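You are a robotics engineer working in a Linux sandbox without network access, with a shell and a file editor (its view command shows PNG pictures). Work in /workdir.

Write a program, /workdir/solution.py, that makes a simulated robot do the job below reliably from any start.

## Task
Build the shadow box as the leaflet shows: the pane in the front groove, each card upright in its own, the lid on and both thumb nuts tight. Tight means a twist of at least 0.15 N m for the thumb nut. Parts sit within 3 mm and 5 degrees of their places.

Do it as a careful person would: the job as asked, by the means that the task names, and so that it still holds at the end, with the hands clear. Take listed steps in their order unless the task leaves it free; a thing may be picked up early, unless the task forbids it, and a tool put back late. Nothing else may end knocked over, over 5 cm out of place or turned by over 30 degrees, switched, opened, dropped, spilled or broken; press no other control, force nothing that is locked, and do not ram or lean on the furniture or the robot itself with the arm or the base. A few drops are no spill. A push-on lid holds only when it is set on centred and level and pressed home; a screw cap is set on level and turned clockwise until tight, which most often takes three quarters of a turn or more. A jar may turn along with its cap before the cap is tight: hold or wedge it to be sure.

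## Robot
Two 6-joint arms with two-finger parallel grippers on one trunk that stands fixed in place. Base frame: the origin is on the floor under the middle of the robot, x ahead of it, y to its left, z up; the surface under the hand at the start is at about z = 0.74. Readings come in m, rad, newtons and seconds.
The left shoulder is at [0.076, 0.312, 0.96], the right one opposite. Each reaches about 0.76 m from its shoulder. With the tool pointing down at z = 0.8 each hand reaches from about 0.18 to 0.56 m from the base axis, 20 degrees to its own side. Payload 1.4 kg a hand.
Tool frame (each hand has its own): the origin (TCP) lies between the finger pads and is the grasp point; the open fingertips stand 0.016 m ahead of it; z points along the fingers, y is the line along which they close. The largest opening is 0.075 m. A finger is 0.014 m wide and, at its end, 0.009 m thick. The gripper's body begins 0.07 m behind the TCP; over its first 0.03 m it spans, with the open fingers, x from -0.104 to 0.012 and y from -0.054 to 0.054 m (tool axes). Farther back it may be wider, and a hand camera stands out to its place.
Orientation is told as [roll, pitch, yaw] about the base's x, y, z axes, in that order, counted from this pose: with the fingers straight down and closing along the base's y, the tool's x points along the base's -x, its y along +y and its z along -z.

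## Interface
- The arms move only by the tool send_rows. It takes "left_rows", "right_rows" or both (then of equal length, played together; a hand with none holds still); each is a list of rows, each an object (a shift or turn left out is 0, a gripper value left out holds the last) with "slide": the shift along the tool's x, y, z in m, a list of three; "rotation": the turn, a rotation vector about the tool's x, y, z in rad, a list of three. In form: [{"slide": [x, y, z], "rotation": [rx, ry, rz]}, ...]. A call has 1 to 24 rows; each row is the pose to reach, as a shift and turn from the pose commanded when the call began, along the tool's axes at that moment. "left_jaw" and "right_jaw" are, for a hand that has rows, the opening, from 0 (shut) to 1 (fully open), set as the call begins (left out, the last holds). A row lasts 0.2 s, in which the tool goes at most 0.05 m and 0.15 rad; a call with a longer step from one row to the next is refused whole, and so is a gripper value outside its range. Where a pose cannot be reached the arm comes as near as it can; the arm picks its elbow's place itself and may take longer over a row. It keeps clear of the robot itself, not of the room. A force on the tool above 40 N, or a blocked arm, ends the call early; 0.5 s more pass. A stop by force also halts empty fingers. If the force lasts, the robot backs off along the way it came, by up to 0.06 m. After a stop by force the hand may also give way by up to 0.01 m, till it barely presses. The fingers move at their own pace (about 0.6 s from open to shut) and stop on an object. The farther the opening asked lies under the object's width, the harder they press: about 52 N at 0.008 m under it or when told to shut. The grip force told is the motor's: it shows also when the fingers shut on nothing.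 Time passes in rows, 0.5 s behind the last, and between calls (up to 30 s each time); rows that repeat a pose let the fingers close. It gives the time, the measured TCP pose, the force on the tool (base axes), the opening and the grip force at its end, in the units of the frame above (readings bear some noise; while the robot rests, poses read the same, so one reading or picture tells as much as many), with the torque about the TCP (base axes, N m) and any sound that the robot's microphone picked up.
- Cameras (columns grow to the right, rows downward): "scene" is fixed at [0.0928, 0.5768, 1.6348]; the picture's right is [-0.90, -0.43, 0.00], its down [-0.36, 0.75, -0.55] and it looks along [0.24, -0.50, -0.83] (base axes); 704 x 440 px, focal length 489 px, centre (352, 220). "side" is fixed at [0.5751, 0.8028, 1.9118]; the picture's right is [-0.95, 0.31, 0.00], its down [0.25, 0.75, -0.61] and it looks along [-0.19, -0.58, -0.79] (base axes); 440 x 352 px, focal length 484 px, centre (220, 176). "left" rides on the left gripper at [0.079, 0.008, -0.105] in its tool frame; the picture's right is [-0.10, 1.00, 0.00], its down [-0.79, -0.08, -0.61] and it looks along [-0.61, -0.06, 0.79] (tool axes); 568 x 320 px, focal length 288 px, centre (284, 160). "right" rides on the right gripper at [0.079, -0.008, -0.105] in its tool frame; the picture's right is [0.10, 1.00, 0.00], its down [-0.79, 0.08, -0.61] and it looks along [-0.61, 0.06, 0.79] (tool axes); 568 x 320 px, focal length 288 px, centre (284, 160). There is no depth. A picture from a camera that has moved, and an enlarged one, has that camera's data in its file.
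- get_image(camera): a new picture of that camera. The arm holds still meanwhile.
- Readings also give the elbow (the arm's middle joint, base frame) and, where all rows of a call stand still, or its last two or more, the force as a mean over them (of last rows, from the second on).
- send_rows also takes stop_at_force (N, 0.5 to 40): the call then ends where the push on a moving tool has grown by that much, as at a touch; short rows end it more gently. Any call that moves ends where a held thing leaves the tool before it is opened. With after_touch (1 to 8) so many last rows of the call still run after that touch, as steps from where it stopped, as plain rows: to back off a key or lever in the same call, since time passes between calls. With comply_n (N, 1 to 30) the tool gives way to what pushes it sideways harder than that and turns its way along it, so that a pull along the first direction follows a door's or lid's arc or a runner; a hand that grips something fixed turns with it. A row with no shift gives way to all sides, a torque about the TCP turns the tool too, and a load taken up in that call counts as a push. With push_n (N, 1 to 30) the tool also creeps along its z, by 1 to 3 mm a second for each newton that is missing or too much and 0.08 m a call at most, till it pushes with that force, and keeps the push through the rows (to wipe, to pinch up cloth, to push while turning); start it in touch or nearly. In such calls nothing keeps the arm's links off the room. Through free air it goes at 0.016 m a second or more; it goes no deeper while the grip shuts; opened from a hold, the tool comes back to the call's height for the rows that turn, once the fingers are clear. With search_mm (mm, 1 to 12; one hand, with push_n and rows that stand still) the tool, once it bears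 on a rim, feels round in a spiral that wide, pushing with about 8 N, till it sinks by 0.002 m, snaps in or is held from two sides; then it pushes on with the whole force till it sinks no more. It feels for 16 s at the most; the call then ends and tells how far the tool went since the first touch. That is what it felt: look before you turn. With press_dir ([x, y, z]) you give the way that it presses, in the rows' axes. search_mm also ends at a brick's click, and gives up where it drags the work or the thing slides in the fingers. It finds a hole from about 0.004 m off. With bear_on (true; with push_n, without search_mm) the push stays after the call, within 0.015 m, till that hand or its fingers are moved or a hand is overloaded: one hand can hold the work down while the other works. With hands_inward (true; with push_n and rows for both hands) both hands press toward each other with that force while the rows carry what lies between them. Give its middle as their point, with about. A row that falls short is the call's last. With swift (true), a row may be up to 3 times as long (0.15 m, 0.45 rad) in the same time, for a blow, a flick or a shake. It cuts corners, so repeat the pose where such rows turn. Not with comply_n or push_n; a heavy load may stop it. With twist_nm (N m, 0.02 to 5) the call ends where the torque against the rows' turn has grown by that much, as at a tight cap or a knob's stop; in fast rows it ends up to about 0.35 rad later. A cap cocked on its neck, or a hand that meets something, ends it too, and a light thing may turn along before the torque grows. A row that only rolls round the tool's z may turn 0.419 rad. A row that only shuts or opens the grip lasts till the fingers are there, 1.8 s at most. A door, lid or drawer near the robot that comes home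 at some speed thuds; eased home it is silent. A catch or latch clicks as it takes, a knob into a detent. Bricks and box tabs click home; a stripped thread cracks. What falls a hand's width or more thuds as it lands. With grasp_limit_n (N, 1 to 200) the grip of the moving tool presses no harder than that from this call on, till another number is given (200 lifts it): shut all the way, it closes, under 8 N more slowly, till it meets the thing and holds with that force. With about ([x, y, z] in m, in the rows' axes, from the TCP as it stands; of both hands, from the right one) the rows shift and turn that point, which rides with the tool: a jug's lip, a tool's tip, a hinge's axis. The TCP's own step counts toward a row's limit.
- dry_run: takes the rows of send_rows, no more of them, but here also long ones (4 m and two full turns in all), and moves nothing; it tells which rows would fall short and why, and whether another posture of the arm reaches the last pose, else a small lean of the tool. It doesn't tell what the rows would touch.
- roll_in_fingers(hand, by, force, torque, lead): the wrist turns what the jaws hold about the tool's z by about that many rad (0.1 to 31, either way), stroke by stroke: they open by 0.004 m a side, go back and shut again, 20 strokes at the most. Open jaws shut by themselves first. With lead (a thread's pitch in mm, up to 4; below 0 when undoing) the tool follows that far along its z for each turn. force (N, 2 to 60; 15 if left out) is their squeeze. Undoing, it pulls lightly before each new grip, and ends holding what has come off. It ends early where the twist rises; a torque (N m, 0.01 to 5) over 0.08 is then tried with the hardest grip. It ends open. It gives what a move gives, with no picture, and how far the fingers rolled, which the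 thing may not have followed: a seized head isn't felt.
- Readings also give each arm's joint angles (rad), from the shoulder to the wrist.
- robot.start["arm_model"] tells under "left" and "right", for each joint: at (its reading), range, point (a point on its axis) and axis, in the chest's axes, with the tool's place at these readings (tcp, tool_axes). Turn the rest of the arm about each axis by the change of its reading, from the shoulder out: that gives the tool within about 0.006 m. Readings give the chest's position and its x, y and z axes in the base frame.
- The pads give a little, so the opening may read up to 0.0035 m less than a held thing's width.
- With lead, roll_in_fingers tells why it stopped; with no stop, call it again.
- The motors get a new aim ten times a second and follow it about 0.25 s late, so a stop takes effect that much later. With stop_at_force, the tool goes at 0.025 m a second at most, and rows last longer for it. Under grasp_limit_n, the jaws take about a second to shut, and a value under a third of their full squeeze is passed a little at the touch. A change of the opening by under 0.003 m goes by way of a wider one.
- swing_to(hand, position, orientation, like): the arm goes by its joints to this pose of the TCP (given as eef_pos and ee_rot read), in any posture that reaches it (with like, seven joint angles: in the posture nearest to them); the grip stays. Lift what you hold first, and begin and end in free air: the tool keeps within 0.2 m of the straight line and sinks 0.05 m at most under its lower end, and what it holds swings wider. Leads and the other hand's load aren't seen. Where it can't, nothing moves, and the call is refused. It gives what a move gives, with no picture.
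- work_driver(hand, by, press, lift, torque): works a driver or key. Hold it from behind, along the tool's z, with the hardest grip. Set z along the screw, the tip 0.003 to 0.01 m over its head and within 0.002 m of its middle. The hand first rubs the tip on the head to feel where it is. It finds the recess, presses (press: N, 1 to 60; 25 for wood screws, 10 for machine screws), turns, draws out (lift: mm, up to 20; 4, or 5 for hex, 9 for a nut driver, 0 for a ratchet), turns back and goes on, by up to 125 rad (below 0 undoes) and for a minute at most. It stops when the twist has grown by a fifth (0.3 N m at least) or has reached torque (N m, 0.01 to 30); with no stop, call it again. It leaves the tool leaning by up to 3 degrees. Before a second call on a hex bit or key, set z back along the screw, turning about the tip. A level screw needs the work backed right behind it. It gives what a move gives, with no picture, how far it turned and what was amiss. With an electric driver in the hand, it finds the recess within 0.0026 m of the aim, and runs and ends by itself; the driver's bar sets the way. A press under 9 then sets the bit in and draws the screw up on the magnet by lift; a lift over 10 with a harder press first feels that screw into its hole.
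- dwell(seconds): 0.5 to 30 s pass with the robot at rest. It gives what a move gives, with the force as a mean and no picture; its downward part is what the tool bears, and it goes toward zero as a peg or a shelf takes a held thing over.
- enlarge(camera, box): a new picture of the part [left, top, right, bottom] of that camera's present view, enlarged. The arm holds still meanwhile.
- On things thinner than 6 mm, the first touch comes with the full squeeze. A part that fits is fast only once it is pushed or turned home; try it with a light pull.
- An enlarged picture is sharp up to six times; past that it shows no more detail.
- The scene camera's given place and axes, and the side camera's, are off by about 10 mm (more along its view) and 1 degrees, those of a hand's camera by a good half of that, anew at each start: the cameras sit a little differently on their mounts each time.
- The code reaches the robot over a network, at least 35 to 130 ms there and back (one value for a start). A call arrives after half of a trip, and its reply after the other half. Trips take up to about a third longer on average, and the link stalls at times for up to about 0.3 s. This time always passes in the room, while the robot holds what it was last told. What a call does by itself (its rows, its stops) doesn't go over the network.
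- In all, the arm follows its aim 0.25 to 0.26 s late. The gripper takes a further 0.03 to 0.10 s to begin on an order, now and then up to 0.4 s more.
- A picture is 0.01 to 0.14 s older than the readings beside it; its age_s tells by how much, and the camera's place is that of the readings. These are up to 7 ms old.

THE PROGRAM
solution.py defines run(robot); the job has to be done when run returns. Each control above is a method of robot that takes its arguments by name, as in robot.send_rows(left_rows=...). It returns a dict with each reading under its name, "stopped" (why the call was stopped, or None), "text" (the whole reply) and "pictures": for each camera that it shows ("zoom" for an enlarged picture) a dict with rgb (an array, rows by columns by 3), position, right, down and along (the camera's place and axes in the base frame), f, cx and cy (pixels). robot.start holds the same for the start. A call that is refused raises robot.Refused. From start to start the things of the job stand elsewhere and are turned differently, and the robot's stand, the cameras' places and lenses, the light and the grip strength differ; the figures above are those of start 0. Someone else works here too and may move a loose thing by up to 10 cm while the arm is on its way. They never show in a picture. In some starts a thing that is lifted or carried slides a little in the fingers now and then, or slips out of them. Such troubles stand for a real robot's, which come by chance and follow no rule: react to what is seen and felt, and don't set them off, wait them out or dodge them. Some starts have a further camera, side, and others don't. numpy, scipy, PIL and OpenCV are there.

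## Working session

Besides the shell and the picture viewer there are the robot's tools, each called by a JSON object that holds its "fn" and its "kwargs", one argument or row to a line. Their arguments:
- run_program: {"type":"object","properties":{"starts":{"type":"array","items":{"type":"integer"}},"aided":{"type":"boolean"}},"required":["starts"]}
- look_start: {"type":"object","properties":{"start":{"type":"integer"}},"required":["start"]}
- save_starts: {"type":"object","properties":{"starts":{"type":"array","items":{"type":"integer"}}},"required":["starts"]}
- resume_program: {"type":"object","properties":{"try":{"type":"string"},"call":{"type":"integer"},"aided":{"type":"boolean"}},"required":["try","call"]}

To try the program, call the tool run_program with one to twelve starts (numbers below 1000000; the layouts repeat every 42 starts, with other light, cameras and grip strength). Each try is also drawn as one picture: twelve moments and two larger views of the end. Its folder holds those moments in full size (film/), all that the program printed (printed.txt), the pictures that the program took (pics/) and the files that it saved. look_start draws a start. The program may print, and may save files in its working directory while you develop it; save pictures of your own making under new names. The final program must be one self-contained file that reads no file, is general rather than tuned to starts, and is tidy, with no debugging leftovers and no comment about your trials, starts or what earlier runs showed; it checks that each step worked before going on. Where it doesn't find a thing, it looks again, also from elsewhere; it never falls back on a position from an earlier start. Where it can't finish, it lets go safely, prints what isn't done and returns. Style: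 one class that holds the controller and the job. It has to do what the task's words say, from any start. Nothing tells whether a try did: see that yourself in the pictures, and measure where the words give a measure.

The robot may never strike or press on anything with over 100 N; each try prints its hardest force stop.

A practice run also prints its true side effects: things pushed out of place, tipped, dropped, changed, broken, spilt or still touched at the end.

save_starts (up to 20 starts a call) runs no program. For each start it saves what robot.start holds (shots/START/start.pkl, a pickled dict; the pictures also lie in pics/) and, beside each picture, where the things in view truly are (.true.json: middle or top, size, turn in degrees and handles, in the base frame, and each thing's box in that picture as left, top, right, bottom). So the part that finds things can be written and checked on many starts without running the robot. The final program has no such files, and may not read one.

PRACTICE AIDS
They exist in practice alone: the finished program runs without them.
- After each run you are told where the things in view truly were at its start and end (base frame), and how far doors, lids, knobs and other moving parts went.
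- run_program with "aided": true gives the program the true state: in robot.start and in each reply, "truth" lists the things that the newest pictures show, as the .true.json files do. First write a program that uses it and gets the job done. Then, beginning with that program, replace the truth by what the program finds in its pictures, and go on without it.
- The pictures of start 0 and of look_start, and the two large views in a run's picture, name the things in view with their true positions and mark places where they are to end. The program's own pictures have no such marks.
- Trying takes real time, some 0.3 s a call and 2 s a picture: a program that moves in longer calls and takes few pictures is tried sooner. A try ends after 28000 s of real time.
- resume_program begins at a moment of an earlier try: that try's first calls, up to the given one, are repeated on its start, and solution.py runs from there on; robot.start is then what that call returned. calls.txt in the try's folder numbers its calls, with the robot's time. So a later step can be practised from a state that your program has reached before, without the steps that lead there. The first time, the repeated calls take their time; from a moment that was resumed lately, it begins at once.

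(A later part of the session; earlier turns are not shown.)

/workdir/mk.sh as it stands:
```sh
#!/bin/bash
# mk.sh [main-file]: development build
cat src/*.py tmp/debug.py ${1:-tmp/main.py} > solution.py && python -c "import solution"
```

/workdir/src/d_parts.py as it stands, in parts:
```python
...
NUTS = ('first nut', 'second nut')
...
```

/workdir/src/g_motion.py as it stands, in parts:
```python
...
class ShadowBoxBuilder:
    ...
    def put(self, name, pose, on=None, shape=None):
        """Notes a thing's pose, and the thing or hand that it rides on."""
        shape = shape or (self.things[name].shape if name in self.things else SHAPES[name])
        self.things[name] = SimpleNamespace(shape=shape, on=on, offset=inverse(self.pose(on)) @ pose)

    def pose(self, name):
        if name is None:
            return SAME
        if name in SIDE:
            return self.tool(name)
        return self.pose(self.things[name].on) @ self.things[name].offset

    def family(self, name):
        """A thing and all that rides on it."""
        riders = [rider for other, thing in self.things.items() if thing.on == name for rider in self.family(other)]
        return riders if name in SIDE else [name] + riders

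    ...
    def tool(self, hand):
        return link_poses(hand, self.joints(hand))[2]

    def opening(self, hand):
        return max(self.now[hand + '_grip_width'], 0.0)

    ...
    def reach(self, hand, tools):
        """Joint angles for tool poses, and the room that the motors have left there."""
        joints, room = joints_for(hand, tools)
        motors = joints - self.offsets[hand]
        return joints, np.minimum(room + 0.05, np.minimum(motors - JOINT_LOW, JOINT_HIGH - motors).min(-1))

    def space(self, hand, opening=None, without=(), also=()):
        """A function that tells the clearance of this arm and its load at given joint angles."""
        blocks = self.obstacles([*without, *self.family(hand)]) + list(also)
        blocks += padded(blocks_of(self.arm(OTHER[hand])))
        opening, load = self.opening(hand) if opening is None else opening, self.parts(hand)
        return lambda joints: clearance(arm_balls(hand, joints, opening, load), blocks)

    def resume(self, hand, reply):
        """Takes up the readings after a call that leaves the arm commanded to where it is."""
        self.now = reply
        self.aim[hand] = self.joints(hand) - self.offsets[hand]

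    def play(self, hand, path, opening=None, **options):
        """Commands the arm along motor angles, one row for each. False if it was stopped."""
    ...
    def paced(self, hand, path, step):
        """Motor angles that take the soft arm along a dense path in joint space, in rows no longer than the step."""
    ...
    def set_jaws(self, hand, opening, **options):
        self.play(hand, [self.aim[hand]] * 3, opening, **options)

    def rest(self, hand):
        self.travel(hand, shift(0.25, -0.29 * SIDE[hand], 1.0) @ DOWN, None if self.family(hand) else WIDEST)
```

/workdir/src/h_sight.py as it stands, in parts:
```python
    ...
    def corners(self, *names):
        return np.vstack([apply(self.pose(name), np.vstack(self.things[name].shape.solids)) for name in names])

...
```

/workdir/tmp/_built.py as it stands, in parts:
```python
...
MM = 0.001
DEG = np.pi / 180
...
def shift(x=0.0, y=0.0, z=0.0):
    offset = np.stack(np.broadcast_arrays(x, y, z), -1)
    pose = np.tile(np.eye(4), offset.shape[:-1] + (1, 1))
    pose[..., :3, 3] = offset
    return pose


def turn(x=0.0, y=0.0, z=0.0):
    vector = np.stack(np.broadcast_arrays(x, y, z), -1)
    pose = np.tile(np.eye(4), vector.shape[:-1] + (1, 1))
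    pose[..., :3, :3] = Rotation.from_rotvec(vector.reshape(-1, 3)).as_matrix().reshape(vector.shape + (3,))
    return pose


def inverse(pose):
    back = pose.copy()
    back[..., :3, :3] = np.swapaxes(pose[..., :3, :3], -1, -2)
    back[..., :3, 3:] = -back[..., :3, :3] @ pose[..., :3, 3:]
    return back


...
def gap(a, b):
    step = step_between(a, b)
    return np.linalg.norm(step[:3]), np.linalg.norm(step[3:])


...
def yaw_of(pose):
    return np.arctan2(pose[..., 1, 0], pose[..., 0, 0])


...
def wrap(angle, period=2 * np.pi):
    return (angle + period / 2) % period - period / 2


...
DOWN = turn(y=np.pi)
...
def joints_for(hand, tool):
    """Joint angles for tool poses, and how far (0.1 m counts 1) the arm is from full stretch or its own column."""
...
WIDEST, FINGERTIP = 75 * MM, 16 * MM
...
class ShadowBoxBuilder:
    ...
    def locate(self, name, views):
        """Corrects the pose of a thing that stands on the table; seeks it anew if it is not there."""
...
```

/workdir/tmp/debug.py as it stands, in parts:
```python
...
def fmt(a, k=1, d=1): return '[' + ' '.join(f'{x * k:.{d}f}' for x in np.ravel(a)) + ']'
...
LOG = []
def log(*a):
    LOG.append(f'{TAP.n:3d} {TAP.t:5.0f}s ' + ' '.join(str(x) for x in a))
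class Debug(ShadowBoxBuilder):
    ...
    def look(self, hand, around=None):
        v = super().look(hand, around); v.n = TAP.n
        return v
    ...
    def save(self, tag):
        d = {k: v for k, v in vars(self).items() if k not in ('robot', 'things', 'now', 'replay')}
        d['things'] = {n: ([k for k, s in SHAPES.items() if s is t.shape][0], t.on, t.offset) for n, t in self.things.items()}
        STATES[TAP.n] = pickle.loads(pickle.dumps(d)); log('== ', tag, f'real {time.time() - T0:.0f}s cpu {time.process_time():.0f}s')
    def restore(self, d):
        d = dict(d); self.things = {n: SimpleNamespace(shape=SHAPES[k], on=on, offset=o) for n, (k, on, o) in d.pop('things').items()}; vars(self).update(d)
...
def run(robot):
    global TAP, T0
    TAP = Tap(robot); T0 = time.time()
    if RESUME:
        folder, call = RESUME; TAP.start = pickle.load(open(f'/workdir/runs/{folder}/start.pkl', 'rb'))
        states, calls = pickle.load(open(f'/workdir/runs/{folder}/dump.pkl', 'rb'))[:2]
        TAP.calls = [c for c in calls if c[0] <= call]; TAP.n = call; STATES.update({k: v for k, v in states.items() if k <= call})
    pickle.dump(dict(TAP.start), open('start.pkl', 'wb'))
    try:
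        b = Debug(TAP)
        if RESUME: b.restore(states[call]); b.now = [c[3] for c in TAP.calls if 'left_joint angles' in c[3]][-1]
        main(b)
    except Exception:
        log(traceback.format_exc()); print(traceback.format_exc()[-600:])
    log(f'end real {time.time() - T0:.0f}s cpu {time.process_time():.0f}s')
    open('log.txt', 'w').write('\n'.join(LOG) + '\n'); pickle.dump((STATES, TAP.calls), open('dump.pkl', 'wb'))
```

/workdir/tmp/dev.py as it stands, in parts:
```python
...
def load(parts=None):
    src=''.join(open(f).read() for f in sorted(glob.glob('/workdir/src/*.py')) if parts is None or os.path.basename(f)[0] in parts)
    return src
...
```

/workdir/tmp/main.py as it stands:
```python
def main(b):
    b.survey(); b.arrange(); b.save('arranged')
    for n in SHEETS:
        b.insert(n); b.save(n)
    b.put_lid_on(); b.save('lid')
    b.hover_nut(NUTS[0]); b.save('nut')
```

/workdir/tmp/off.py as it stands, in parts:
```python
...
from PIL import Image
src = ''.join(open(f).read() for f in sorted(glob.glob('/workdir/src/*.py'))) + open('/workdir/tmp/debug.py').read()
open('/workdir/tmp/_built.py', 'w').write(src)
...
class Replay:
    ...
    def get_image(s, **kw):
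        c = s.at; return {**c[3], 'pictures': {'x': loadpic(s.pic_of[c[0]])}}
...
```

{"fn": "resume_program", "kwargs": {
  "try": "013_start19",
  "call": 326,
  "aided": true
}}

```text
start 19: the program ran to its end; ended at 693 s after 32 calls; force stops 0; side effects: none; picture: runs/014_start19/film.png
truly, at the start (base frame, m): box frame middle [0.326, -0.064, 0.808], turned 90.0 degrees; front pane middle [0.443, -0.244, 0.796], turned -99.0 degrees; snow card middle [0.503, 0.139, 0.796], turned -97.0 degrees; fir card middle [0.491, -0.251, 0.796], turned -99.0 degrees; village card middle [0.455, 0.145, 0.796], turned -97.0 degrees; hill card middle [0.538, -0.259, 0.796], turned -99.0 degrees; mountain card middle [0.55, 0.133, 0.796], turned -97.0 degrees; sky card middle [0.585, -0.267, 0.796], turned -99.0 degrees; backing card middle [0.598, 0.128, 0.796], turned -97.0 degrees; frame lid middle [0.32, 0.207, 0.753], turned -95.0 degrees; thumb nut middle [0.349, -0.209, 0.747], turned 47.0 degrees; thumb nut middle [0.329, -0.299, 0.747], turned 85.0 degrees; ribbon reel middle [0.335, 0.505, 0.749], turned -80.0 degrees; card holder middle [0.514, -0.255, 0.754], turned -99.0 degrees; red mailer right inner wall middle [0.343, 0.635, 0.741], turned to -0.0 degrees (shut 90.0, open 0.0); red mailer right wall top middle [0.343, 0.665, 0.741], turned to -0.0 degrees (shut 90.0, open 0.0)
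truly, at the end (base frame, m): box frame middle [0.326, -0.065, 0.808], turned 90.0 degrees; front pane middle [0.368, -0.065, 0.808], turned -90.0 degrees; snow card middle [0.356, -0.065, 0.808], turned -91.0 degrees; fir card middle [0.344, -0.065, 0.808], turned -90.0 degrees; village card middle [0.332, -0.064, 0.808], turned -91.0 degrees; hill card middle [0.32, -0.065, 0.808], turned -90.0 degrees; mountain card middle [0.308, -0.065, 0.808], turned -90.0 degrees; sky card middle [0.296, -0.064, 0.808], turned -90.0 degrees; backing card middle [0.284, -0.065, 0.808], turned -90.0 degrees; frame lid middle [0.326, -0.064, 0.872], turned -90.0 degrees; thumb nut middle [0.325, -0.145, 0.878], turned 74.0 degrees; thumb nut middle [0.329, -0.299, 0.747], turned 85.0 degrees; card holder middle [0.507, -0.25, 0.754], turned -107.0 degrees; card holder middle [0.499, 0.139, 0.754], turned -87.0 degrees; shadow box leaflet middle [0.747, -0.004, 0.873], turned -86.0 degrees
truly, parts that move: red mailer right inner wall turns from 90 (shut) to 0 (open) degrees: -0 at the start, -0 to -0 on the way, -0 at the end; red mailer right wall top turns from 90 (shut) to 0 (open) degrees: -0 at the start, -0 to -0 on the way, -0 at the end
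```

```bash
cd /workdir; cut -c1-600 runs/014_start19/log.txt
```

```text
328     0s   find box [327] share 0.42 n 222 [-1.9 -3.0 1.5][-1.3 0.8 0.5] 1.1s
328     0s   find box [328] share 0.57 n 130 [4.3 2.2 0.8][1.0 -0.6 -0.2] 0.9s
328     0s   find right [327, 328] share 0.28 n 14 [-0.2 0.2 -0.2][-0.1 1.9 -0.0] 0.2s
328     0s   ALIGN False [0.1 -2.9 11.9][-0.0 0.3 -0.4] mid believed [0.1 -2.9 11.9] true [-0.6 -2.1 14.0] tilt 0
329   531s     slide r [0.2 2.9 2.1] left [0.2 0.8 -0.9][0.1 -0.3 -0.2] F [0.0 -0.3 -1.4] w 23.1
330   532s     slide r [0.2 0.8 0.9] left [-0.4 -0.5 -0.1][0.1 -0.1 0.1] F [-0.5 -0.8 -1.2] w 23.1
332   532s   find box [331] share 0.42 n 220 [-3.6 -2.0 -0.4][-1.0 0.5 0.0] 1.1s
332   532s   find box [332] share 0.55 n 125 [3.4 1.7 0.5][0.9 -0.7 -0.0] 0.9s
332   532s   find right [331, 332] share 0.30 n 16 [-0.2 0.1 -0.4][-0.1 2.2 -0.0] 0.2s
332   532s   ALIGN True [-0.7 1.4 14.5][0.8 2.2 0.0] mid believed [-0.5 1.3 14.5] true [-0.3 2.0 16.0] tilt 0
333   535s     slide r [-0.1 -1.1 -1.5] left [-1.0 -0.2 -0.4][-0.1 -0.4 0.0] F [1.7 0.1 0.3] w 23.1
334   536s     slide r [0.8 -0.6 0.5] left [-0.9 -0.2 -0.1][-0.1 -0.4 0.0] F [2.0 1.1 0.0] w 23.1
335   537s     slide r [0.7 -0.6 0.2] left [-0.3 -0.1 -0.6][-0.2 -0.2 -0.1] F [3.0 1.3 -0.5] w 23.1
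337   537s   find box [336] share 0.42 n 222 [-3.4 -1.6 -0.5][-0.9 0.7 -0.0] 1.1s
337   537s   find box [337] share 0.55 n 120 [2.3 0.5 -0.2][0.8 -0.3 -0.2] 0.9s
337   537s   find right [336, 337] share 0.29 n 15 [0.0 0.1 -0.2][-0.1 0.2 0.0] 0.2s
337   537s   ALIGN False [-0.9 0.4 12.7][0.2 0.4 0.1] mid believed [-0.9 0.4 12.7] true [-1.2 0.8 14.0] tilt 2
338   537s before [([0.325, -0.143, 0.886], 38.0, 2), ([0.329, -0.299, 0.747], 85.0, 0)] tool [325.2 -134.6 898.3] F [3.0 1.3 -0.5] T [0.01 0.03 0.03] w 23.1
339   557s   ! send_rows None | right joints allow a turn about the tool's z of: [1.047, -3.142] the right tool went since the first touch: [-0.0005, -0.002, -0.0038]
339   557s t: 557.3
left_eef_pos: [0.2975, 0.0348, 0.9781]
left_ee_rot: [-0.377, -0.651, -0.888]
left_ft_force: [-0.3, -0.1, -0.9]
left_mean force: [0.09, -0.15, 0.1]
left_wrist_torque: [0.02, -0.01, 0.01]
left_grip_width: 0.0749
left_finger_force: 0.0
left_joint angles: [0.63, -0.007, 0.0, 1.95, 0.651, 1.047, -0.237]
left_elbow: [0.0769, 0.2871, 1.2263]
right_eef_pos: [0.322, -0.145, 0.8906]
right_ee_rot: [0.033, -0.045, -0.513]
right_ft_force: [1.6, -1.7, 6.3]
right_mean force: [0.81, 0.32, 8.18]
right_wrist_torque: [0.03, 0.05, -0.01]
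right_grip_width: 0.023
right_finger_force: 50.8
right_joint angles: [0.428, 0.222, 0.0, 1.932, 0.934, 1.588, 0.939]
right_elbow: [0.1303, -0.2705, 1.2168]
right joints allow a turn about the tool's z of: [1.047, -3.142]
the right tool went since the first touch: [-0.0005, -0.002, -0.0038]
chest position: [-0.0001, 0.0001, 0.9601]
chest axes: [[1.0, 0.0, 0.0], [0.0, 1.0, 0.0], [0.0, 0.0, 1.0]]
341   557s   find box [340] share 0.44 n 222 [-2.7 -1.2 0.3][-0.8 0.3 0.0] 1.2s
341   557s   find box [341] share 0.51 n 112 [2.0 3.8 -1.6][1.0 -0.2 0.1] 0.9s
341   557s   find right [340, 341] share 0.28 n 14 [-0.2 0.1 0.1][-0.0 -1.4 -0.0] 0.2s
341   557s   ALIGN False [-0.4 -0.6 6.2][2.3 -1.7 -0.5] mid believed [-0.6 -0.9 6.2] true [-1.0 -0.2 8.0] tilt 0
342   557s searched [([0.325, -0.145, 0.88], 38.0, 0), ([0.329, -0.299, 0.747], 85.0, 0)] tool [323.0 -136.6 890.6] F [1.6 -1.7 6.3] T [0.03 0.05 -0.01] w 23.0
343   592s   ! roll_in_fingers None | fingers rolled: 3.002 strokes: 3
343   592s ['stopped', 'text', 't', 'left_eef_pos', 'left_ee_rot', 'left_ft_force', 'left_mean force', 'left_wrist_torque', 'left_grip_width', 'left_finger_force', 'left_joint angles', 'left_elbow', 'right_eef_pos', 'right_ee_rot', 'right_ft_force', 'right_mean force', 'right_wrist_torque', 'right_grip_width', 'right_finger_force', 'right_joint angles', 'right_elbow', 'chest position', 'chest axes', 'fingers rolled', 'strokes', 'truth', 'pictures']
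343   592s t: 592.1
left_eef_pos: [0.2976, 0.0347, 0.9782]
left_ee_rot: [-0.377, -0.653, -0.888]
left_ft_force: [-0.3, -0.7, 0.4]
left_mean force: [-0.14, 0.15, 0.17]
left_wrist_torque: [0.03, 0.01, 0.04]
left_grip_width: 0.0749
left_finger_force: 0.1
left_joint angles: [0.63, -0.007, 0.0, 1.95, 0.651, 1.045, -0.237]
left_elbow: [0.0769, 0.2871, 1.2263]
right_eef_pos: [0.3242, -0.1449, 0.8885]
right_ee_rot: [-0.03, -0.024, -0.352]
right_ft_force: [0.2, 0.3, 0.1]
right_mean force: [0.96, 0.42, 0.21]
right_wrist_torque: [-0.03, 0.01, 0.06]
right_grip_width: 0.0576
right_finger_force: 0.1
right_joint angles: [0.449, 0.302, 0.0, 1.841, 1.004, 1.609, 0.801]
right_elbow: [0.1504, -0.2567, 1.2104]
chest position: [-0.0001, 0.0001, 0.9601]
chest axes: [[1.0, 0.0, 0.0], [0.0, 1.0, 0.0], [0.0, 0.0, 1.0]]
fingers rolled: 3.002
strokes: 3
346   592s rolled [([0.325, -0.145, 0.879], -133.0, 0), ([0.329, -0.299, 0.747], 85.0, 0)] tool [324.9 -136.7 888.0] F [0.2 0.3 0.1] T [-0.03 0.01 0.06] w 57.6
347   629s   ! roll_in_fingers None | fingers rolled: 3.002 strokes: 3
347   629s ['stopped', 'text', 't', 'left_eef_pos', 'left_ee_rot', 'left_ft_force', 'left_mean force', 'left_wrist_torque', 'left_grip_width', 'left_finger_force', 'left_joint angles', 'left_elbow', 'right_eef_pos', 'right_ee_rot', 'right_ft_force', 'right_mean force', 'right_wrist_torque', 'right_grip_width', 'right_finger_force', 'right_joint angles', 'right_elbow', 'chest position', 'chest axes', 'fingers rolled', 'strokes', 'truth', 'pictures']
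347   629s 
350   629s rolled [([0.325, -0.145, 0.879], 56.0, 0), ([0.329, -0.299, 0.747], 85.0, 0)] tool [325.3 -136.8 886.6] F [-0.2 0.2 -1.0] T [-0.02 0.02 0.05] w 74.4
351   666s   ! roll_in_fingers None | fingers rolled: 3.002 strokes: 2
351   666s ['stopped', 'text', 't', 'left_eef_pos', 'left_ee_rot', 'left_ft_force', 'left_mean force', 'left_wrist_torque', 'left_grip_width', 'left_finger_force', 'left_joint angles', 'left_elbow', 'right_eef_pos', 'right_ee_rot', 'right_ft_force', 'right_mean force', 'right_wrist_torque', 'right_grip_width', 'right_finger_force', 'right_joint angles', 'right_elbow', 'chest position', 'chest axes', 'fingers rolled', 'strokes', 'truth', 'pictures']
351   666s 
354   666s rolled [([0.325, -0.145, 0.879], -117.0, 0), ([0.329, -0.299, 0.747], 85.0, 0)] tool [326.6 -136.5 887.5] F [1.3 0.6 -1.0] T [0.03 0.03 0.03] w 74.4
355   693s   ! roll_in_fingers None | fingers rolled: 3.002 strokes: 3
355   693s ['stopped', 'text', 't', 'left_eef_pos', 'left_ee_rot', 'left_ft_force', 'left_mean force', 'left_wrist_torque', 'left_grip_width', 'left_finger_force', 'left_joint angles', 'left_elbow', 'right_eef_pos', 'right_ee_rot', 'right_ft_force', 'right_mean force', 'right_wrist_torque', 'right_grip_width', 'right_finger_force', 'right_joint angles', 'right_elbow', 'chest position', 'chest axes', 'fingers rolled', 'strokes', 'truth', 'pictures']
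355   693s 
358   693s rolled [([0.325, -0.145, 0.878], 74.0, 0), ([0.329, -0.299, 0.747], 85.0, 0)] tool [326.3 -137.4 885.9] F [0.0 -0.6 0.6] T [0.01 0.00 0.02] w 39.3
358   693s end real 314s cpu 14s
```

```bash
cd /workdir; python - <<'E'
import pickle
st,calls=pickle.load(open('runs/014_start19/dump.pkl','rb'))
c=calls[-1]
for t in c[3]['truth']:
    if 'nut' in t['name'] or 'lid' in t['name'] or 'box f' in t['name']: print(t)
print(c[3].keys())
E
cat runs/014_start19/calls.txt | tail -34 | tr '\n' ';'
python - <<'E'
p='/workdir/tmp/debug.py'; s=open(p).read()
s=s.replace("b.restore(states[call]);","b.restore(states[max(k for k in states if k <= call)]);")
open(p,'w').write(s)
E
cat > tmp/r1.py <<'E'
RESUME = ('014_start19', 358)
def nutlog(b, tag):
    TAP.get_image(camera='scene')
    n = [t for t in TAP.truth if t['name'] in ('thumb nut', 'box frame')]
    log(tag, [(t['centre'], t['yaw'], t.get('tilt')) for t in n], 'tool', fmt(b.tool('right')[:3, 3], 1e3), 'F', fmt(b.now['right_ft_force']), 'T', fmt(b.now['right_wrist_torque'], 1, 2), f"w {b.opening('right')*1e3:.1f}")
def main(b):
    hand, name = 'right', NUTS[0]
    b.resume(hand, b.now); b.put(name, b.pose(name), 'box')
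    for k in range(4):
        r = TAP.roll_in_fingers(hand=hand, by=20.0, lead=1.0, torque=0.25)
        b.resume(hand, r); log({k: v for k, v in r.items() if not k.startswith(('left_', 'right_', 'chest', 'text', 'truth', 'pict'))})
        b.look('left', b.corners('box', name)); b.look(hand); nutlog(b, 'rolled'); b.save('r')
        if r['fingers rolled'] < 15: break
E
./mk.sh tmp/r1.py
```

```text
{'name': 'box frame', 'centre': [0.326, -0.065, 0.808], 'size': [0.178, 0.112, 0.136], 'yaw': 90.0, 'tilt': 0, 'foot_top_z': [0.74, 0.876]}
{'name': 'frame lid', 'centre': [0.326, -0.064, 0.872], 'size': [0.178, 0.112, 0.026], 'yaw': -90.0, 'tilt': 0, 'foot_top_z': [0.859, 0.885]}
{'name': 'thumb nut', 'centre': [0.325, -0.145, 0.878], 'size': [0.026, 0.026, 0.014], 'yaw': 74.0, 'tilt': 0, 'foot_top_z': [0.871, 0.885]}
{'name': 'thumb nut', 'centre': [0.329, -0.299, 0.747], 'size': [0.026, 0.026, 0.014], 'yaw': 85.0, 'tilt': 0, 'foot_top_z': [0.74, 0.754]}
dict_keys(['stopped', 'text', 'taken', 'truth'])
325 526.9 s enlarge;326 526.9 s get_image;327 527.3 s enlarge;328 527.4 s get_image;329 531.0 s send_rows;330 531.8 s send_rows;331 531.9 s enlarge;332 531.9 s get_image;333 535.4 s send_rows;334 536.2 s send_rows;335 537.0 s send_rows;336 537.0 s enlarge;337 537.1 s get_image;338 539.9 s get_image;339 557.3 s send_rows;340 557.4 s enlarge;341 557.5 s get_image;342 560.4 s get_image;343 592.1 s roll_in_fingers;344 592.1 s enlarge;345 592.2 s get_image;346 592.3 s get_image;347 628.9 s roll_in_fingers;348 629.0 s enlarge;349 629.1 s get_image;350 629.1 s get_image;351 666.4 s roll_in_fingers;352 666.4 s enlarge;353 666.5 s get_image;354 666.6 s get_image;355 692.8 s roll_in_fingers;356 692.8 s enlarge;357 692.9 s get_image;358 693.0 s get_image;
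```

{"fn": "resume_program", "kwargs": {
  "try": "014_start19",
  "call": 358,
  "aided": true
}}

```text
start 19: the program ran to its end; ended at 726 s after 4 calls; force stops 0; side effects: sb lid is still touched; picture: runs/015_start19/film.png
truly, at the start (base frame, m): box frame middle [0.326, -0.064, 0.808], turned 90.0 degrees; front pane middle [0.443, -0.244, 0.796], turned -99.0 degrees; snow card middle [0.503, 0.139, 0.796], turned -97.0 degrees; fir card middle [0.491, -0.251, 0.796], turned -99.0 degrees; village card middle [0.455, 0.145, 0.796], turned -97.0 degrees; hill card middle [0.538, -0.259, 0.796], turned -99.0 degrees; mountain card middle [0.55, 0.133, 0.796], turned -97.0 degrees; sky card middle [0.585, -0.267, 0.796], turned -99.0 degrees; backing card middle [0.598, 0.128, 0.796], turned -97.0 degrees; frame lid middle [0.32, 0.207, 0.753], turned -95.0 degrees; thumb nut middle [0.349, -0.209, 0.747], turned 47.0 degrees; thumb nut middle [0.329, -0.299, 0.747], turned 85.0 degrees; ribbon reel middle [0.335, 0.505, 0.749], turned -80.0 degrees; card holder middle [0.514, -0.255, 0.754], turned -99.0 degrees; red mailer right inner wall middle [0.343, 0.635, 0.741], turned to -0.0 degrees (shut 90.0, open 0.0); red mailer right wall top middle [0.343, 0.665, 0.741], turned to -0.0 degrees (shut 90.0, open 0.0)
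truly, at the end (base frame, m): box frame middle [0.326, -0.065, 0.808], turned 90.0 degrees; front pane middle [0.367, -0.065, 0.808], turned -90.0 degrees; snow card middle [0.356, -0.065, 0.808], turned -91.0 degrees; fir card middle [0.344, -0.065, 0.808], turned -90.0 degrees; village card middle [0.332, -0.064, 0.808], turned -91.0 degrees; hill card middle [0.32, -0.065, 0.808], turned -90.0 degrees; mountain card middle [0.308, -0.065, 0.808], turned -90.0 degrees; sky card middle [0.296, -0.064, 0.808], turned -90.0 degrees; backing card middle [0.284, -0.065, 0.808], turned -90.0 degrees; frame lid middle [0.326, -0.065, 0.872], turned -91.0 degrees; thumb nut middle [0.325, -0.145, 0.878], turned -113.0 degrees; thumb nut middle [0.329, -0.299, 0.747], turned 85.0 degrees; card holder middle [0.507, -0.25, 0.754], turned -107.0 degrees; card holder middle [0.499, 0.139, 0.754], turned -87.0 degrees; shadow box leaflet middle [0.747, -0.004, 0.873], turned -86.0 degrees
truly, parts that move: red mailer right inner wall turns from 90 (shut) to 0 (open) degrees: -0 at the start, -0 to -0 on the way, -0 at the end; red mailer right wall top turns from 90 (shut) to 0 (open) degrees: -0 at the start, -0 to -0 on the way, -0 at the end
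```

```bash
cd /workdir; cut -c1-600 runs/015_start19/log.txt; ls runs/015_start19/pics | tail -4
```

```text
359   725s   ! roll_in_fingers None | fingers rolled: 3.334 strokes: 3
359   725s {'stopped': None, 't': 725.4, 'fingers rolled': 3.334, 'strokes': 3}
362   725s rolled [([0.326, -0.065, 0.808], 90.0, 0), ([0.325, -0.145, 0.878], -113.0, 0), ([0.329, -0.299, 0.747], 85.0, 0)] tool [323.9 -136.7 884.5] F [1.7 1.1 1.1] T [-0.01 0.06 0.00] w 74.7
362   725s ==  r real 116s cpu 2s
362   725s end real 116s cpu 2s
406_right.json
406_right.png
407_scene.json
407_scene.png
```

```bash
cd /workdir; python - <<'E'
import pickle
st,calls=pickle.load(open('runs/015_start19/dump.pkl','rb'))
print([l for l in calls[-4][3]['text'].split('\n') if not l.startswith(('left_','truth'))])
E
cat > tmp/r1.py <<'E'
RESUME = ('014_start19', 358)
def nutlog(b, tag):
    TAP.get_image(camera='scene')
    n = [t for t in TAP.truth if t['name'] in ('thumb nut', 'box frame') and t['centre'][2] > .8]
    log(tag, [(t['centre'], t['yaw']) for t in n], 'tool', fmt(b.tool('right')[:3, 3], 1e3), 'F', fmt(b.now['right_ft_force']), 'T', fmt(b.now['right_wrist_torque'], 1, 2), f"w {b.opening('right')*1e3:.1f}")
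def main(b):
    global VERBOSE; VERBOSE = False
    hand, name = 'right', NUTS[0]
    b.resume(hand, b.now); b.put(name, b.pose('box') @ shift(-0.08, 0, 0.125), 'box')
    b.rest('left')
    b.locate('box', [b.look(hand)])
    stud = b.pose('box') @ shift(-0.08, 0, 0.125)
    angles = np.arange(-180, 181, 5) * DEG
    tools = stud @ turn(z=angles) @ shift(z=7 * MM + FINGERTIP) @ DOWN
    j, room = b.reach(hand, tools); free = b.space(hand, 0.036, without=b.family('box'))(j)
    log('angles', [(int(a / DEG), round(float(r), 2), round(float(f), 3)) for a, r, f in zip(angles, room, free)][::3])
    now = np.argmin([gap(b.tool(hand), t)[1] for t in tools]); log('now', angles[now] / DEG)
    a0 = angles[now] + 0.3; a1 = a0 - 2.0
    def roll(a, b_, opening, **kw):
        path = joints_for(hand, stud @ turn(z=np.linspace(a, b_, 40)) @ shift(z=7 * MM + FINGERTIP) @ DOWN)[0]
        return b.play(hand, b.paced(hand, path, 0.03), opening, **kw)
    def angle(): return yaw_of(inverse(stud) @ b.tool(hand) @ inverse(DOWN))
    def off(): return fmt((inverse(stud) @ b.tool(hand))[:3, 3], 1e3)
    stops = 0
    for k in range(26):
        b.set_jaws(hand, 0.038); roll(a0 + wrap(angle() - a0, 2 * np.pi) if abs(wrap(angle() - a0)) < 3 else a1, a0, None); o1 = off()
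        b.set_jaws(hand, 0); w = b.opening(hand); o2 = off()
        ok = roll(a0, a1, None, twist_nm=0.15)
        nutlog(b, f'{k} {ok} turned {wrap(a0 - angle()):.2f} {o1} {o2} {off()} w {w*1e3:.1f}'); b.save('s'); LOG.pop()
        stops += not ok
        if stops >= 3: break
E
./mk.sh tmp/r1.py
```

```text
['t: 725.4', 'right_eef_pos: [0.3225, -0.1442, 0.8843]', 'right_ee_rot: [0.016, -0.045, -1.531]', 'right_ft_force: [1.7, 1.1, 1.1]', 'right_mean force: [1.04, 0.25, 0.51]', 'right_wrist_torque: [-0.01, 0.06, 0.0]', 'right_grip_width: 0.0747', 'right_finger_force: 0.0', 'right_joint angles: [0.429, 0.129, 0.0, 2.07, 0.946, 1.62, 1.96]', 'right_elbow: [0.1084, -0.2791, 1.2227]', 'chest position: [-0.0001, 0.0001, 0.9601]', 'chest axes: [[1.0, 0.0, 0.0], [0.0, 1.0, 0.0], [0.0, 0.0, 1.0]]', 'fingers rolled: 3.334', 'strokes: 3']
```

{"fn": "resume_program", "kwargs": {
  "try": "014_start19",
  "call": 358,
  "aided": true
}}

```text
start 19: the program ran to its end; ended at 666 s after 6 calls; force stops 0; side effects: sb nut is still touched; picture: runs/016_start19/film.png
truly, at the start (base frame, m): box frame middle [0.326, -0.064, 0.808], turned 90.0 degrees; front pane middle [0.443, -0.244, 0.796], turned -99.0 degrees; snow card middle [0.503, 0.139, 0.796], turned -97.0 degrees; fir card middle [0.491, -0.251, 0.796], turned -99.0 degrees; village card middle [0.455, 0.145, 0.796], turned -97.0 degrees; hill card middle [0.538, -0.259, 0.796], turned -99.0 degrees; mountain card middle [0.55, 0.133, 0.796], turned -97.0 degrees; sky card middle [0.585, -0.267, 0.796], turned -99.0 degrees; backing card middle [0.598, 0.128, 0.796], turned -97.0 degrees; frame lid middle [0.32, 0.207, 0.753], turned -95.0 degrees; thumb nut middle [0.349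, -0.209, 0.747], turned 47.0 degrees; thumb nut middle [0.329, -0.299, 0.747], turned 85.0 degrees; ribbon reel middle [0.335, 0.505, 0.749], turned -80.0 degrees; card holder middle [0.514, -0.255, 0.754], turned -99.0 degrees; red mailer right inner wall middle [0.343, 0.635, 0.741], turned to -0.0 degrees (shut 90.0, open 0.0); red mailer right wall top middle [0.343, 0.665, 0.741], turned to -0.0 degrees (shut 90.0, open 0.0)
truly, at the end (base frame, m): box frame middle [0.326, -0.065, 0.808], turned 90.0 degrees; front pane middle [0.368, -0.065, 0.808], turned -91.0 degrees; snow card middle [0.356, -0.065, 0.808], turned -91.0 degrees; fir card middle [0.344, -0.065, 0.808], turned -90.0 degrees; village card middle [0.332, -0.064, 0.808], turned -91.0 degrees; hill card middle [0.32, -0.065, 0.808], turned -90.0 degrees; mountain card middle [0.308, -0.065, 0.808], turned -90.0 degrees; sky card middle [0.296, -0.064, 0.808], turned -91.0 degrees; backing card middle [0.284, -0.065, 0.808], turned -90.0 degrees; frame lid middle [0.326, -0.064, 0.872], turned -90.0 degrees; thumb nut middle [0.325, -0.145, 0.878], turned 74.0 degrees; thumb nut middle [0.329, -0.299, 0.747], turned 85.0 degrees; card holder middle [0.507, -0.25, 0.754], turned -107.0 degrees; card holder middle [0.499, 0.139, 0.754], turned -87.0 degrees; shadow box leaflet middle [0.747, -0.004, 0.873], turned -86.0 degrees
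truly, parts that move: red mailer right inner wall turns from 90 (shut) to 0 (open) degrees: -0 at the start, -0 to -0 on the way, -0 at the end; red mailer right wall top turns from 90 (shut) to 0 (open) degrees: -0 at the start, -0 to -0 on the way, -0 at the end
paced(hand, path, 0.03), opening, **kw)
           ~~~~~~^^^^^^^^^^^^^^^^^^^^^^^^^^^^^^^^^^^^^^^^^^^^^^^^
  File "solution.py", line 744, in play
    self.now = self.robot.send_rows(**options)
               ~~~~~~~~~~~~~~~~~~~~^^^^^^^^^^^
  File "solution.py", line 1296, in call
    r = getattr(s.r, name)(**kw); s.n += 1; s.t = r.get('t', s.t)
    return self._answer()
           ~~~~~~~~~~~~^^
Refused: row 16 steps farther than a row can; nothing moved
```

```bash
cd /workdir; cut -c1-420 runs/016_start19/log.txt
```

```text
359   660s     travel l [0.250 0.290 1.000] left [-1.2 -0.4 -1.7] room 0.19 free 100 w 74.9
360   660s   find box [360] share 0.49 n 124 [1.3 -0.0 2.5][0.5 0.0 -0.4] 0.9s
360   660s angles [(-180, 0.1, 0.1), (-165, 0.38, 0.1), (-150, 0.54, 0.1), (-135, 0.53, 0.1), (-119, 0.51, 0.1), (-105, 0.5, 0.1), (-90, 0.5, 0.1), (-75, 0.49, 0.1), (-59, 0.49, 0.1), (-45, 0.49, 0.1), (-29, 0.5, 0.1), (-14, 0.5, 0.1), (0, 0.51, 0.1), (14, 0.52, 0.1), (29, 0.54, 0.1), (45, 0.36, 0.1), (59, 0.08, 0.1), (75, -0.2, 0.1), (90, -0.49, 0.1), (105, -0.79, 0.1), (119, -1.09, 0.1), (135, -0.77, 0.1), (150, -0
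360   660s now -145.0
363   666s Traceback (most recent call last):
  File "solution.py", line 1377, in run
    main(b)
    ~~~~^^^
  File "solution.py", line 1409, in main
    ok = roll(a0, a1, None, twist_nm=0.15)
  File "solution.py", line 1402, in roll
    return b.play(hand, b.paced(hand, path, 0.03), opening, **kw)
           ~~~~~~^^^^^^^^^^^^^^^^^^^^^^^^^^^^^^^^^^^^^^^^^^^^^^^^
  File "solution.py", line 744, in play
    self.now = self.robot.send_rows(**options)
               ~~~~~~~~~~~~~~~~~~~~^^^^^^^^^^^
  File "solution.py", line 1296, in call
    r = getattr(s.r, name)(**kw); s.n += 1; s.t = r.get('t', s.t)
    return self._answer()
           ~~~~~~~~~~~~^^
Refused: row 16 steps farther than a row can; nothing moved

363   666s end real 13s cpu 4s
```

```bash
cd /workdir; python - <<'E'
p='tmp/r1.py'; s=open(p).read()
s=s.replace("a0 = angles[now] + 0.3; a1 = a0 - 2.0","a0 = 0.2; a1 = a0 - 2.6").replace("roll(a0 + wrap(angle() - a0, 2 * np.pi) if abs(wrap(angle() - a0)) < 3 else a1, a0, None)","roll(angle(), a0, None)")
s=s.replace("    log('angles'","    #log('angles'")
open(p,'w').write(s)
E
./mk.sh tmp/r1.py
```

```text
(no output)
```

{"fn": "resume_program", "kwargs": {
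  "try": "014_start19",
  "call": 358,
  "aided": true
}}

```text
start 19: the program ran to its end; ended at 809 s after 67 calls; force stops 0; side effects: sb nut is still touched; picture: runs/017_start19/film.png
truly, at the start (base frame, m): box frame middle [0.326, -0.064, 0.808], turned 90.0 degrees; front pane middle [0.443, -0.244, 0.796], turned -99.0 degrees; snow card middle [0.503, 0.139, 0.796], turned -97.0 degrees; fir card middle [0.491, -0.251, 0.796], turned -99.0 degrees; village card middle [0.455, 0.145, 0.796], turned -97.0 degrees; hill card middle [0.538, -0.259, 0.796], turned -99.0 degrees; mountain card middle [0.55, 0.133, 0.796], turned -97.0 degrees; sky card middle [0.585, -0.267, 0.796], turned -99.0 degrees; backing card middle [0.598, 0.128, 0.796], turned -97.0 degrees; frame lid middle [0.32, 0.207, 0.753], turned -95.0 degrees; thumb nut middle [0.349, -0.209, 0.747], turned 47.0 degrees; thumb nut middle [0.329, -0.299, 0.747], turned 85.0 degrees; ribbon reel middle [0.335, 0.505, 0.749], turned -80.0 degrees; card holder middle [0.514, -0.255, 0.754], turned -99.0 degrees; red mailer right inner wall middle [0.343, 0.635, 0.741], turned to -0.0 degrees (shut 90.0, open 0.0); red mailer right wall top middle [0.343, 0.665, 0.741], turned to -0.0 degrees (shut 90.0, open 0.0)
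truly, at the end (base frame, m): box frame middle [0.326, -0.066, 0.808], turned 89.0 degrees; front pane middle [0.368, -0.066, 0.808], turned -91.0 degrees; snow card middle [0.356, -0.067, 0.808], turned -91.0 degrees; fir card middle [0.344, -0.067, 0.808], turned -91.0 degrees; village card middle [0.332, -0.065, 0.808], turned -91.0 degrees; hill card middle [0.32, -0.066, 0.808], turned -91.0 degrees; mountain card middle [0.308, -0.066, 0.808], turned -91.0 degrees; sky card middle [0.296, -0.065, 0.808], turned -91.0 degrees; backing card middle [0.284, -0.066, 0.808], turned -91.0 degrees; frame lid middle [0.327, -0.065, 0.872], turned -90.0 degrees; thumb nut middle [0.325, -0.146, 0.874], turned 20.0 degrees; thumb nut middle [0.329, -0.299, 0.747], turned 85.0 degrees; card holder middle [0.507, -0.25, 0.754], turned -107.0 degrees; card holder middle [0.499, 0.139, 0.754], turned -87.0 degrees; shadow box leaflet middle [0.747, -0.004, 0.873], turned -86.0 degrees
truly, parts that move: red mailer right inner wall turns from 90 (shut) to 0 (open) degrees: -0 at the start, -0 to -0 on the way, -0 at the end; red mailer right wall top turns from 90 (shut) to 0 (open) degrees: -0 at the start, -0 to -0 on the way, -0 at the end
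```

```bash
cd /workdir; cut -c1-300 runs/017_start19/log.txt
```

```text
359   660s     travel l [0.250 0.290 1.000] left [-0.4 -1.2 -1.5] room 0.19 free 100 w 74.9
360   660s   find box [360] share 0.48 n 122 [1.4 -0.2 2.4][0.4 -0.0 -0.3] 0.8s
360   660s now -145.0
365   674s 0 True turned 2.60 [0.0 -1.2 22.3] [-0.2 0.5 22.3] [-1.8 0.3 22.1] w 23.1 [([0.326, -0.065, 0.808], 90.0), ([0.325, -0.145, 0.878], -70.0)] tool [326.3 -137.9 889.6] F [0.4 0.8 -0.3] T [0.05 -0.09 0.01] w 23.1
370   687s 1 True turned 2.59 [1.9 -0.4 21.3] [1.4 0.1 21.7] [-2.2 -0.9 22.0] w 24.2 [([0.326, -0.065, 0.808], 90.0), ([0.326, -0.145, 0.877], 145.0)] tool [327.5 -138.2 889.5] F [4.5 2.1 -0.7] T [-0.19 0.15 0.03] w 23.8
375   700s 2 True turned 2.59 [1.2 0.4 21.8] [1.5 0.4 22.3] [-2.8 -0.2 22.2] w 24.6 [([0.326, -0.065, 0.808], 90.0), ([0.325, -0.145, 0.877], -3.0)] tool [326.9 -138.8 889.7] F [4.5 0.5 0.0] T [-0.13 0.33 0.03] w 24.6
380   713s 3 True turned 2.59 [1.4 0.8 22.9] [1.9 1.1 23.6] [-2.5 -0.7 22.8] w 23.6 [([0.326, -0.065, 0.808], 89.0), ([0.325, -0.145, 0.876], -156.0)] tool [327.4 -138.5 890.3] F [2.4 -2.5 2.4] T [0.09 -0.10 0.02] w 22.9
385   725s 4 True turned 2.59 [1.6 0.5 22.7] [1.5 1.1 22.6] [-2.6 -0.4 22.6] w 24.0 [([0.326, -0.065, 0.808], 89.0), ([0.325, -0.145, 0.876], 64.0)] tool [327.0 -138.6 890.1] F [2.7 -1.7 -2.2] T [0.24 -0.13 0.06] w 22.8
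390   737s 5 True turned 2.58 [0.6 1.2 21.7] [0.7 1.1 21.9] [-1.9 0.7 22.3] w 24.4 [([0.325, -0.066, 0.808], 89.0), ([0.324, -0.145, 0.876], -81.0)] tool [325.9 -137.9 889.7] F [3.6 -0.7 0.0] T [0.09 0.03 0.03] w 24.0
395   750s 6 True turned 2.58 [1.3 -0.7 23.2] [0.7 1.4 23.3] [-1.9 0.7 22.8] w 24.9 [([0.325, -0.066, 0.808], 89.0), ([0.324, -0.146, 0.875], 131.0)] tool [326.0 -138.0 890.3] F [3.4 -0.3 3.0] T [-0.10 0.17 0.02] w 24.8
400   762s 7 True turned 2.59 [0.6 0.8 22.1] [1.7 2.0 23.0] [-2.4 -0.7 22.8] w 23.4 [([0.325, -0.066, 0.808], 89.0), ([0.324, -0.146, 0.875], -23.0)] tool [327.3 -138.4 890.3] F [3.1 -0.3 0.8] T [0.01 0.17 0.03] w 22.9
405   775s 8 True turned 2.59 [1.7 -0.2 22.6] [1.5 1.1 22.6] [-2.4 -0.0 22.5] w 23.9 [([0.326, -0.066, 0.808], 89.0), ([0.325, -0.146, 0.874], -161.0)] tool [326.6 -138.4 890.0] F [2.9 1.0 0.4] T [-0.17 0.11 0.03] w 22.8
410   788s 9 True turned 2.59 [2.7 0.2 22.5] [2.1 1.5 21.8] [-3.5 -0.8 22.7] w 24.2 [([0.326, -0.066, 0.808], 89.0), ([0.325, -0.146, 0.874], 53.0)] tool [327.5 -139.5 890.2] F [3.4 1.6 -1.2] T [-0.13 0.24 0.03] w 24.1
414   798s   ! send_rows stopped in row 5 (right hand): the torque grew by the amount asked; the commanded pose is now the measured one | right joints allow a turn about the tool's z of: [2.793, -1.396] stopped in row 5 (right hand): the torque grew by the amount asked; the commanded pose is now the
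415   798s 10 False turned 0.53 [2.4 1.4 22.3] [2.6 1.7 22.5] [1.2 -0.7 22.3] w 24.3 [([0.326, -0.066, 0.808], 89.0), ([0.325, -0.146, 0.874], 23.0)] tool [327.2 -134.8 889.8] F [2.5 2.3 0.7] T [-0.14 -0.06 -0.10] w 24.3
419   804s   ! send_rows stopped in row 3 (right hand): the torque grew by the amount asked; the commanded pose is now the measured one | right joints allow a turn about the tool's z of: [3.142, -1.047] stopped in row 3 (right hand): the torque grew by the amount asked; the commanded pose is now the
420   804s 11 False turned 0.20 [0.2 0.0 24.2] [-1.0 1.1 23.7] [0.2 0.4 24.0] w 24.1 [([0.326, -0.066, 0.808], 89.0), ([0.325, -0.146, 0.874], 21.0)] tool [326.2 -135.8 891.5] F [1.0 2.2 2.2] T [-0.14 0.03 -0.04] w 23.1
424   809s   ! send_rows stopped in row 3 (right hand): the torque grew by the amount asked; the commanded pose is now the measured one | right joints allow a turn about the tool's z of: [3.142, -1.047] stopped in row 3 (right hand): the torque grew by the amount asked; the commanded pose is now the
425   809s 12 False turned 0.22 [0.1 0.5 22.7] [-0.0 0.9 22.6] [1.2 1.0 22.5] w 24.5 [([0.326, -0.066, 0.808], 89.0), ([0.325, -0.146, 0.874], 20.0)] tool [325.6 -134.9 890.0] F [-0.3 1.8 0.9] T [-0.06 -0.07 -0.01] w 23.0
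425   809s end real 317s cpu 4s
```

```bash
cd /workdir; cat > tmp/r2.py <<'E'
RESUME = ('017_start19', 425)
def nutlog(b, tag):
    TAP.get_image(camera='scene')
    n = [t for t in TAP.truth if t['name'] in ('thumb nut', 'box frame') and t['centre'][2] > .8]
    log(tag, [(t['centre'], t['yaw']) for t in n], 'tool', fmt(b.tool('right')[:3, 3], 1e3), f'yaw {yaw_of(b.tool("right"))/DEG:.1f}', 'F', fmt(b.now['right_ft_force']), 'T', fmt(b.now['right_wrist_torque'], 1, 2), f"w {b.opening('right')*1e3:.1f}")
def main(b):
    hand = 'right'
    b.resume(hand, b.now)
    for k in range(9):
        b.now = TAP.send_rows(right_rows=[{'rotation': [0, 0, 0.04]}] * 4); nutlog(b, k)
    b.now = TAP.send_rows(right_rows=[{'rotation': [0, 0, -0.1]}, {'rotation': [0, 0, -0.2]}, {'rotation': [0, 0, -0.2]}], right_jaw=0.5); nutlog(b, 'open')
    b.now = TAP.send_rows(right_rows=[{}] * 3, right_jaw=0); nutlog(b, 'shut')
    for tw in (0.2, 0.3, 0.4, 0.5):
        b.now = TAP.send_rows(right_rows=[{}] * 6 + [{'rotation': [0, 0, 0.03 * k]} for k in range(1, 15)], push_n=15, twist_nm=tw); nutlog(b, f'push {tw}')
        b.now = TAP.send_rows(right_rows=[{}] * 3, right_jaw=0.5); b.now = TAP.send_rows(right_rows=[{}] * 3, right_jaw=0); nutlog(b, 'regrip')
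E
./mk.sh tmp/r2.py
```

```text
(no output)
```

{"fn": "resume_program", "kwargs": {
  "try": "017_start19",
  "call": 425,
  "aided": true
}}

```text
start 19: the program ran to its end; ended at 848 s after 42 calls; force stops 0; side effects: sb nut is still touched; picture: runs/018_start19/film.png
truly, at the start (base frame, m): box frame middle [0.326, -0.064, 0.808], turned 90.0 degrees; front pane middle [0.443, -0.244, 0.796], turned -99.0 degrees; snow card middle [0.503, 0.139, 0.796], turned -97.0 degrees; fir card middle [0.491, -0.251, 0.796], turned -99.0 degrees; village card middle [0.455, 0.145, 0.796], turned -97.0 degrees; hill card middle [0.538, -0.259, 0.796], turned -99.0 degrees; mountain card middle [0.55, 0.133, 0.796], turned -97.0 degrees; sky card middle [0.585, -0.267, 0.796], turned -99.0 degrees; backing card middle [0.598, 0.128, 0.796], turned -97.0 degrees; frame lid middle [0.32, 0.207, 0.753], turned -95.0 degrees; thumb nut middle [0.349, -0.209, 0.747], turned 47.0 degrees; thumb nut middle [0.329, -0.299, 0.747], turned 85.0 degrees; ribbon reel middle [0.335, 0.505, 0.749], turned -80.0 degrees; card holder middle [0.514, -0.255, 0.754], turned -99.0 degrees; red mailer right inner wall middle [0.343, 0.635, 0.741], turned to -0.0 degrees (shut 90.0, open 0.0); red mailer right wall top middle [0.343, 0.665, 0.741], turned to -0.0 degrees (shut 90.0, open 0.0)
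truly, at the end (base frame, m): box frame middle [0.325, -0.066, 0.808], turned 89.0 degrees; front pane middle [0.367, -0.066, 0.808], turned -91.0 degrees; snow card middle [0.355, -0.067, 0.808], turned -91.0 degrees; fir card middle [0.344, -0.067, 0.808], turned -91.0 degrees; village card middle [0.331, -0.065, 0.808], turned -91.0 degrees; hill card middle [0.319, -0.066, 0.808], turned -91.0 degrees; mountain card middle [0.307, -0.066, 0.808], turned -91.0 degrees; sky card middle [0.295, -0.065, 0.808], turned -91.0 degrees; backing card middle [0.284, -0.066, 0.808], turned -91.0 degrees; frame lid middle [0.326, -0.065, 0.872], turned -91.0 degrees; thumb nut middle [0.324, -0.146, 0.874], turned 5.0 degrees; thumb nut middle [0.329, -0.299, 0.747], turned 85.0 degrees; card holder middle [0.507, -0.25, 0.754], turned -107.0 degrees; card holder middle [0.499, 0.139, 0.754], turned -87.0 degrees; shadow box leaflet middle [0.747, -0.004, 0.873], turned -86.0 degrees
truly, parts that move: red mailer right inner wall turns from 90 (shut) to 0 (open) degrees: -0 at the start, -0 to -0 on the way, -0 at the end; red mailer right wall top turns from 90 (shut) to 0 (open) degrees: -0 at the start, -0 to -0 on the way, -0 at the end
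```

```bash
cd /workdir; cut -c1-220 runs/018_start19/log.txt
```

```text
427   811s 0 [([0.326, -0.066, 0.808], 89.0), ([0.325, -0.146, 0.874], 20.0)] tool [326.2 -135.1 889.9] yaw -90.0 F [-1.5 -1.1 -0.8] T [-0.01 -0.09 0.08] w 22.9
429   812s 1 [([0.326, -0.066, 0.808], 89.0), ([0.325, -0.146, 0.874], 19.0)] tool [327.1 -135.4 890.2] yaw -92.0 F [-2.3 -0.7 -0.1] T [-0.05 -0.06 0.15] w 22.9
431   814s 2 [([0.326, -0.066, 0.808], 89.0), ([0.325, -0.146, 0.874], 17.0)] tool [326.4 -135.3 890.3] yaw -93.7 F [-1.8 -2.0 0.4] T [-0.02 0.10 0.18] w 22.9
433   815s 3 [([0.325, -0.066, 0.808], 89.0), ([0.324, -0.146, 0.874], 15.0)] tool [325.6 -135.2 889.9] yaw -96.0 F [-1.3 -1.3 0.3] T [0.00 0.21 0.21] w 22.9
435   817s 4 [([0.325, -0.066, 0.808], 89.0), ([0.324, -0.146, 0.874], 14.0)] tool [326.6 -135.4 890.3] yaw -98.2 F [-2.8 -1.2 0.1] T [-0.14 -0.05 0.26] w 22.9
437   818s 5 [([0.325, -0.066, 0.808], 89.0), ([0.324, -0.146, 0.874], 12.0)] tool [326.3 -135.3 890.2] yaw -99.9 F [-1.5 -1.4 0.2] T [-0.02 0.10 0.31] w 22.9
439   820s 6 [([0.325, -0.066, 0.808], 89.0), ([0.324, -0.146, 0.874], 10.0)] tool [326.1 -135.5 889.7] yaw -101.9 F [-0.4 -1.3 0.6] T [0.03 0.18 0.36] w 22.9
441   821s 7 [([0.325, -0.066, 0.808], 89.0), ([0.324, -0.146, 0.874], 8.0)] tool [326.2 -135.5 890.2] yaw -104.1 F [-1.6 -1.2 0.3] T [0.02 0.11 0.38] w 22.9
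443   822s 8 [([0.325, -0.066, 0.808], 89.0), ([0.324, -0.146, 0.874], 6.0)] tool [326.5 -135.7 890.0] yaw -106.5 F [-1.8 -0.9 -0.1] T [-0.04 -0.02 0.38] w 22.9
445   824s open [([0.325, -0.066, 0.808], 89.0), ([0.324, -0.146, 0.874], 6.0)] tool [325.3 -135.7 890.2] yaw -98.2 F [3.0 1.2 0.3] T [0.03 0.01 -0.03] w 37.7
447   825s shut [([0.325, -0.066, 0.808], 89.0), ([0.324, -0.146, 0.874], 6.0)] tool [325.0 -135.4 889.6] yaw -98.1 F [-1.6 -1.3 0.2] T [0.01 -0.02 -0.06] w 23.5
448   828s   ! send_rows stopped in row 12 (right hand): the torque grew by the amount asked; the commanded pose is now the measured one | right joints allow a turn about the tool's z of: [2.967, -1.396] stopped in row 1
449   828s push 0.2 [([0.325, -0.066, 0.808], 89.0), ([0.324, -0.146, 0.874], 6.0)] tool [326.0 -137.3 889.0] yaw -104.5 F [-0.3 -0.5 2.4] T [-0.01 -0.24 0.01] w 23.0
452   831s regrip [([0.325, -0.066, 0.808], 89.0), ([0.324, -0.146, 0.874], 6.0)] tool [325.1 -137.3 888.1] yaw -104.4 F [0.1 1.0 2.9] T [0.00 -0.04 0.00] w 22.9
453   834s   ! send_rows stopped in row 9 (right hand): the torque grew by the amount asked; the commanded pose is now the measured one | right joints allow a turn about the tool's z of: [2.793, -1.396] stopped in row 9 
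454   834s push 0.3 [([0.325, -0.066, 0.808], 89.0), ([0.324, -0.146, 0.874], 6.0)] tool [325.8 -137.8 888.1] yaw -105.3 F [1.0 1.5 4.1] T [-0.01 -0.15 -0.01] w 22.9
457   836s regrip [([0.325, -0.066, 0.808], 89.0), ([0.324, -0.146, 0.874], 6.0)] tool [325.3 -138.2 887.7] yaw -105.3 F [1.4 0.6 1.9] T [0.01 -0.02 -0.01] w 23.1
458   839s   ! send_rows stopped in row 10 (right hand): the torque grew by the amount asked; the commanded pose is now the measured one | right joints allow a turn about the tool's z of: [2.793, -1.396] stopped in row 1
459   839s push 0.4 [([0.325, -0.066, 0.808], 89.0), ([0.324, -0.146, 0.874], 6.0)] tool [324.9 -138.9 887.3] yaw -105.9 F [3.0 2.4 4.8] T [0.04 0.17 -0.03] w 23.1
462   842s regrip [([0.325, -0.066, 0.808], 89.0), ([0.324, -0.146, 0.874], 6.0)] tool [325.3 -138.5 887.7] yaw -106.1 F [-0.2 0.0 0.7] T [-0.01 0.08 0.02] w 23.2
463   845s   ! send_rows stopped in row 10 (right hand): the torque grew by the amount asked; the commanded pose is now the measured one | right joints allow a turn about the tool's z of: [2.793, -1.396] stopped in row 1
464   845s push 0.5 [([0.325, -0.066, 0.808], 89.0), ([0.324, -0.146, 0.874], 5.0)] tool [325.4 -139.2 887.5] yaw -107.5 F [-0.6 0.5 2.5] T [-0.15 -0.08 0.03] w 23.2
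467   848s regrip [([0.325, -0.066, 0.808], 89.0), ([0.324, -0.146, 0.874], 5.0)] tool [325.1 -138.7 887.6] yaw -107.4 F [0.9 0.5 2.6] T [0.05 0.11 0.06] w 23.3
467   848s end real 113s cpu 3s
```

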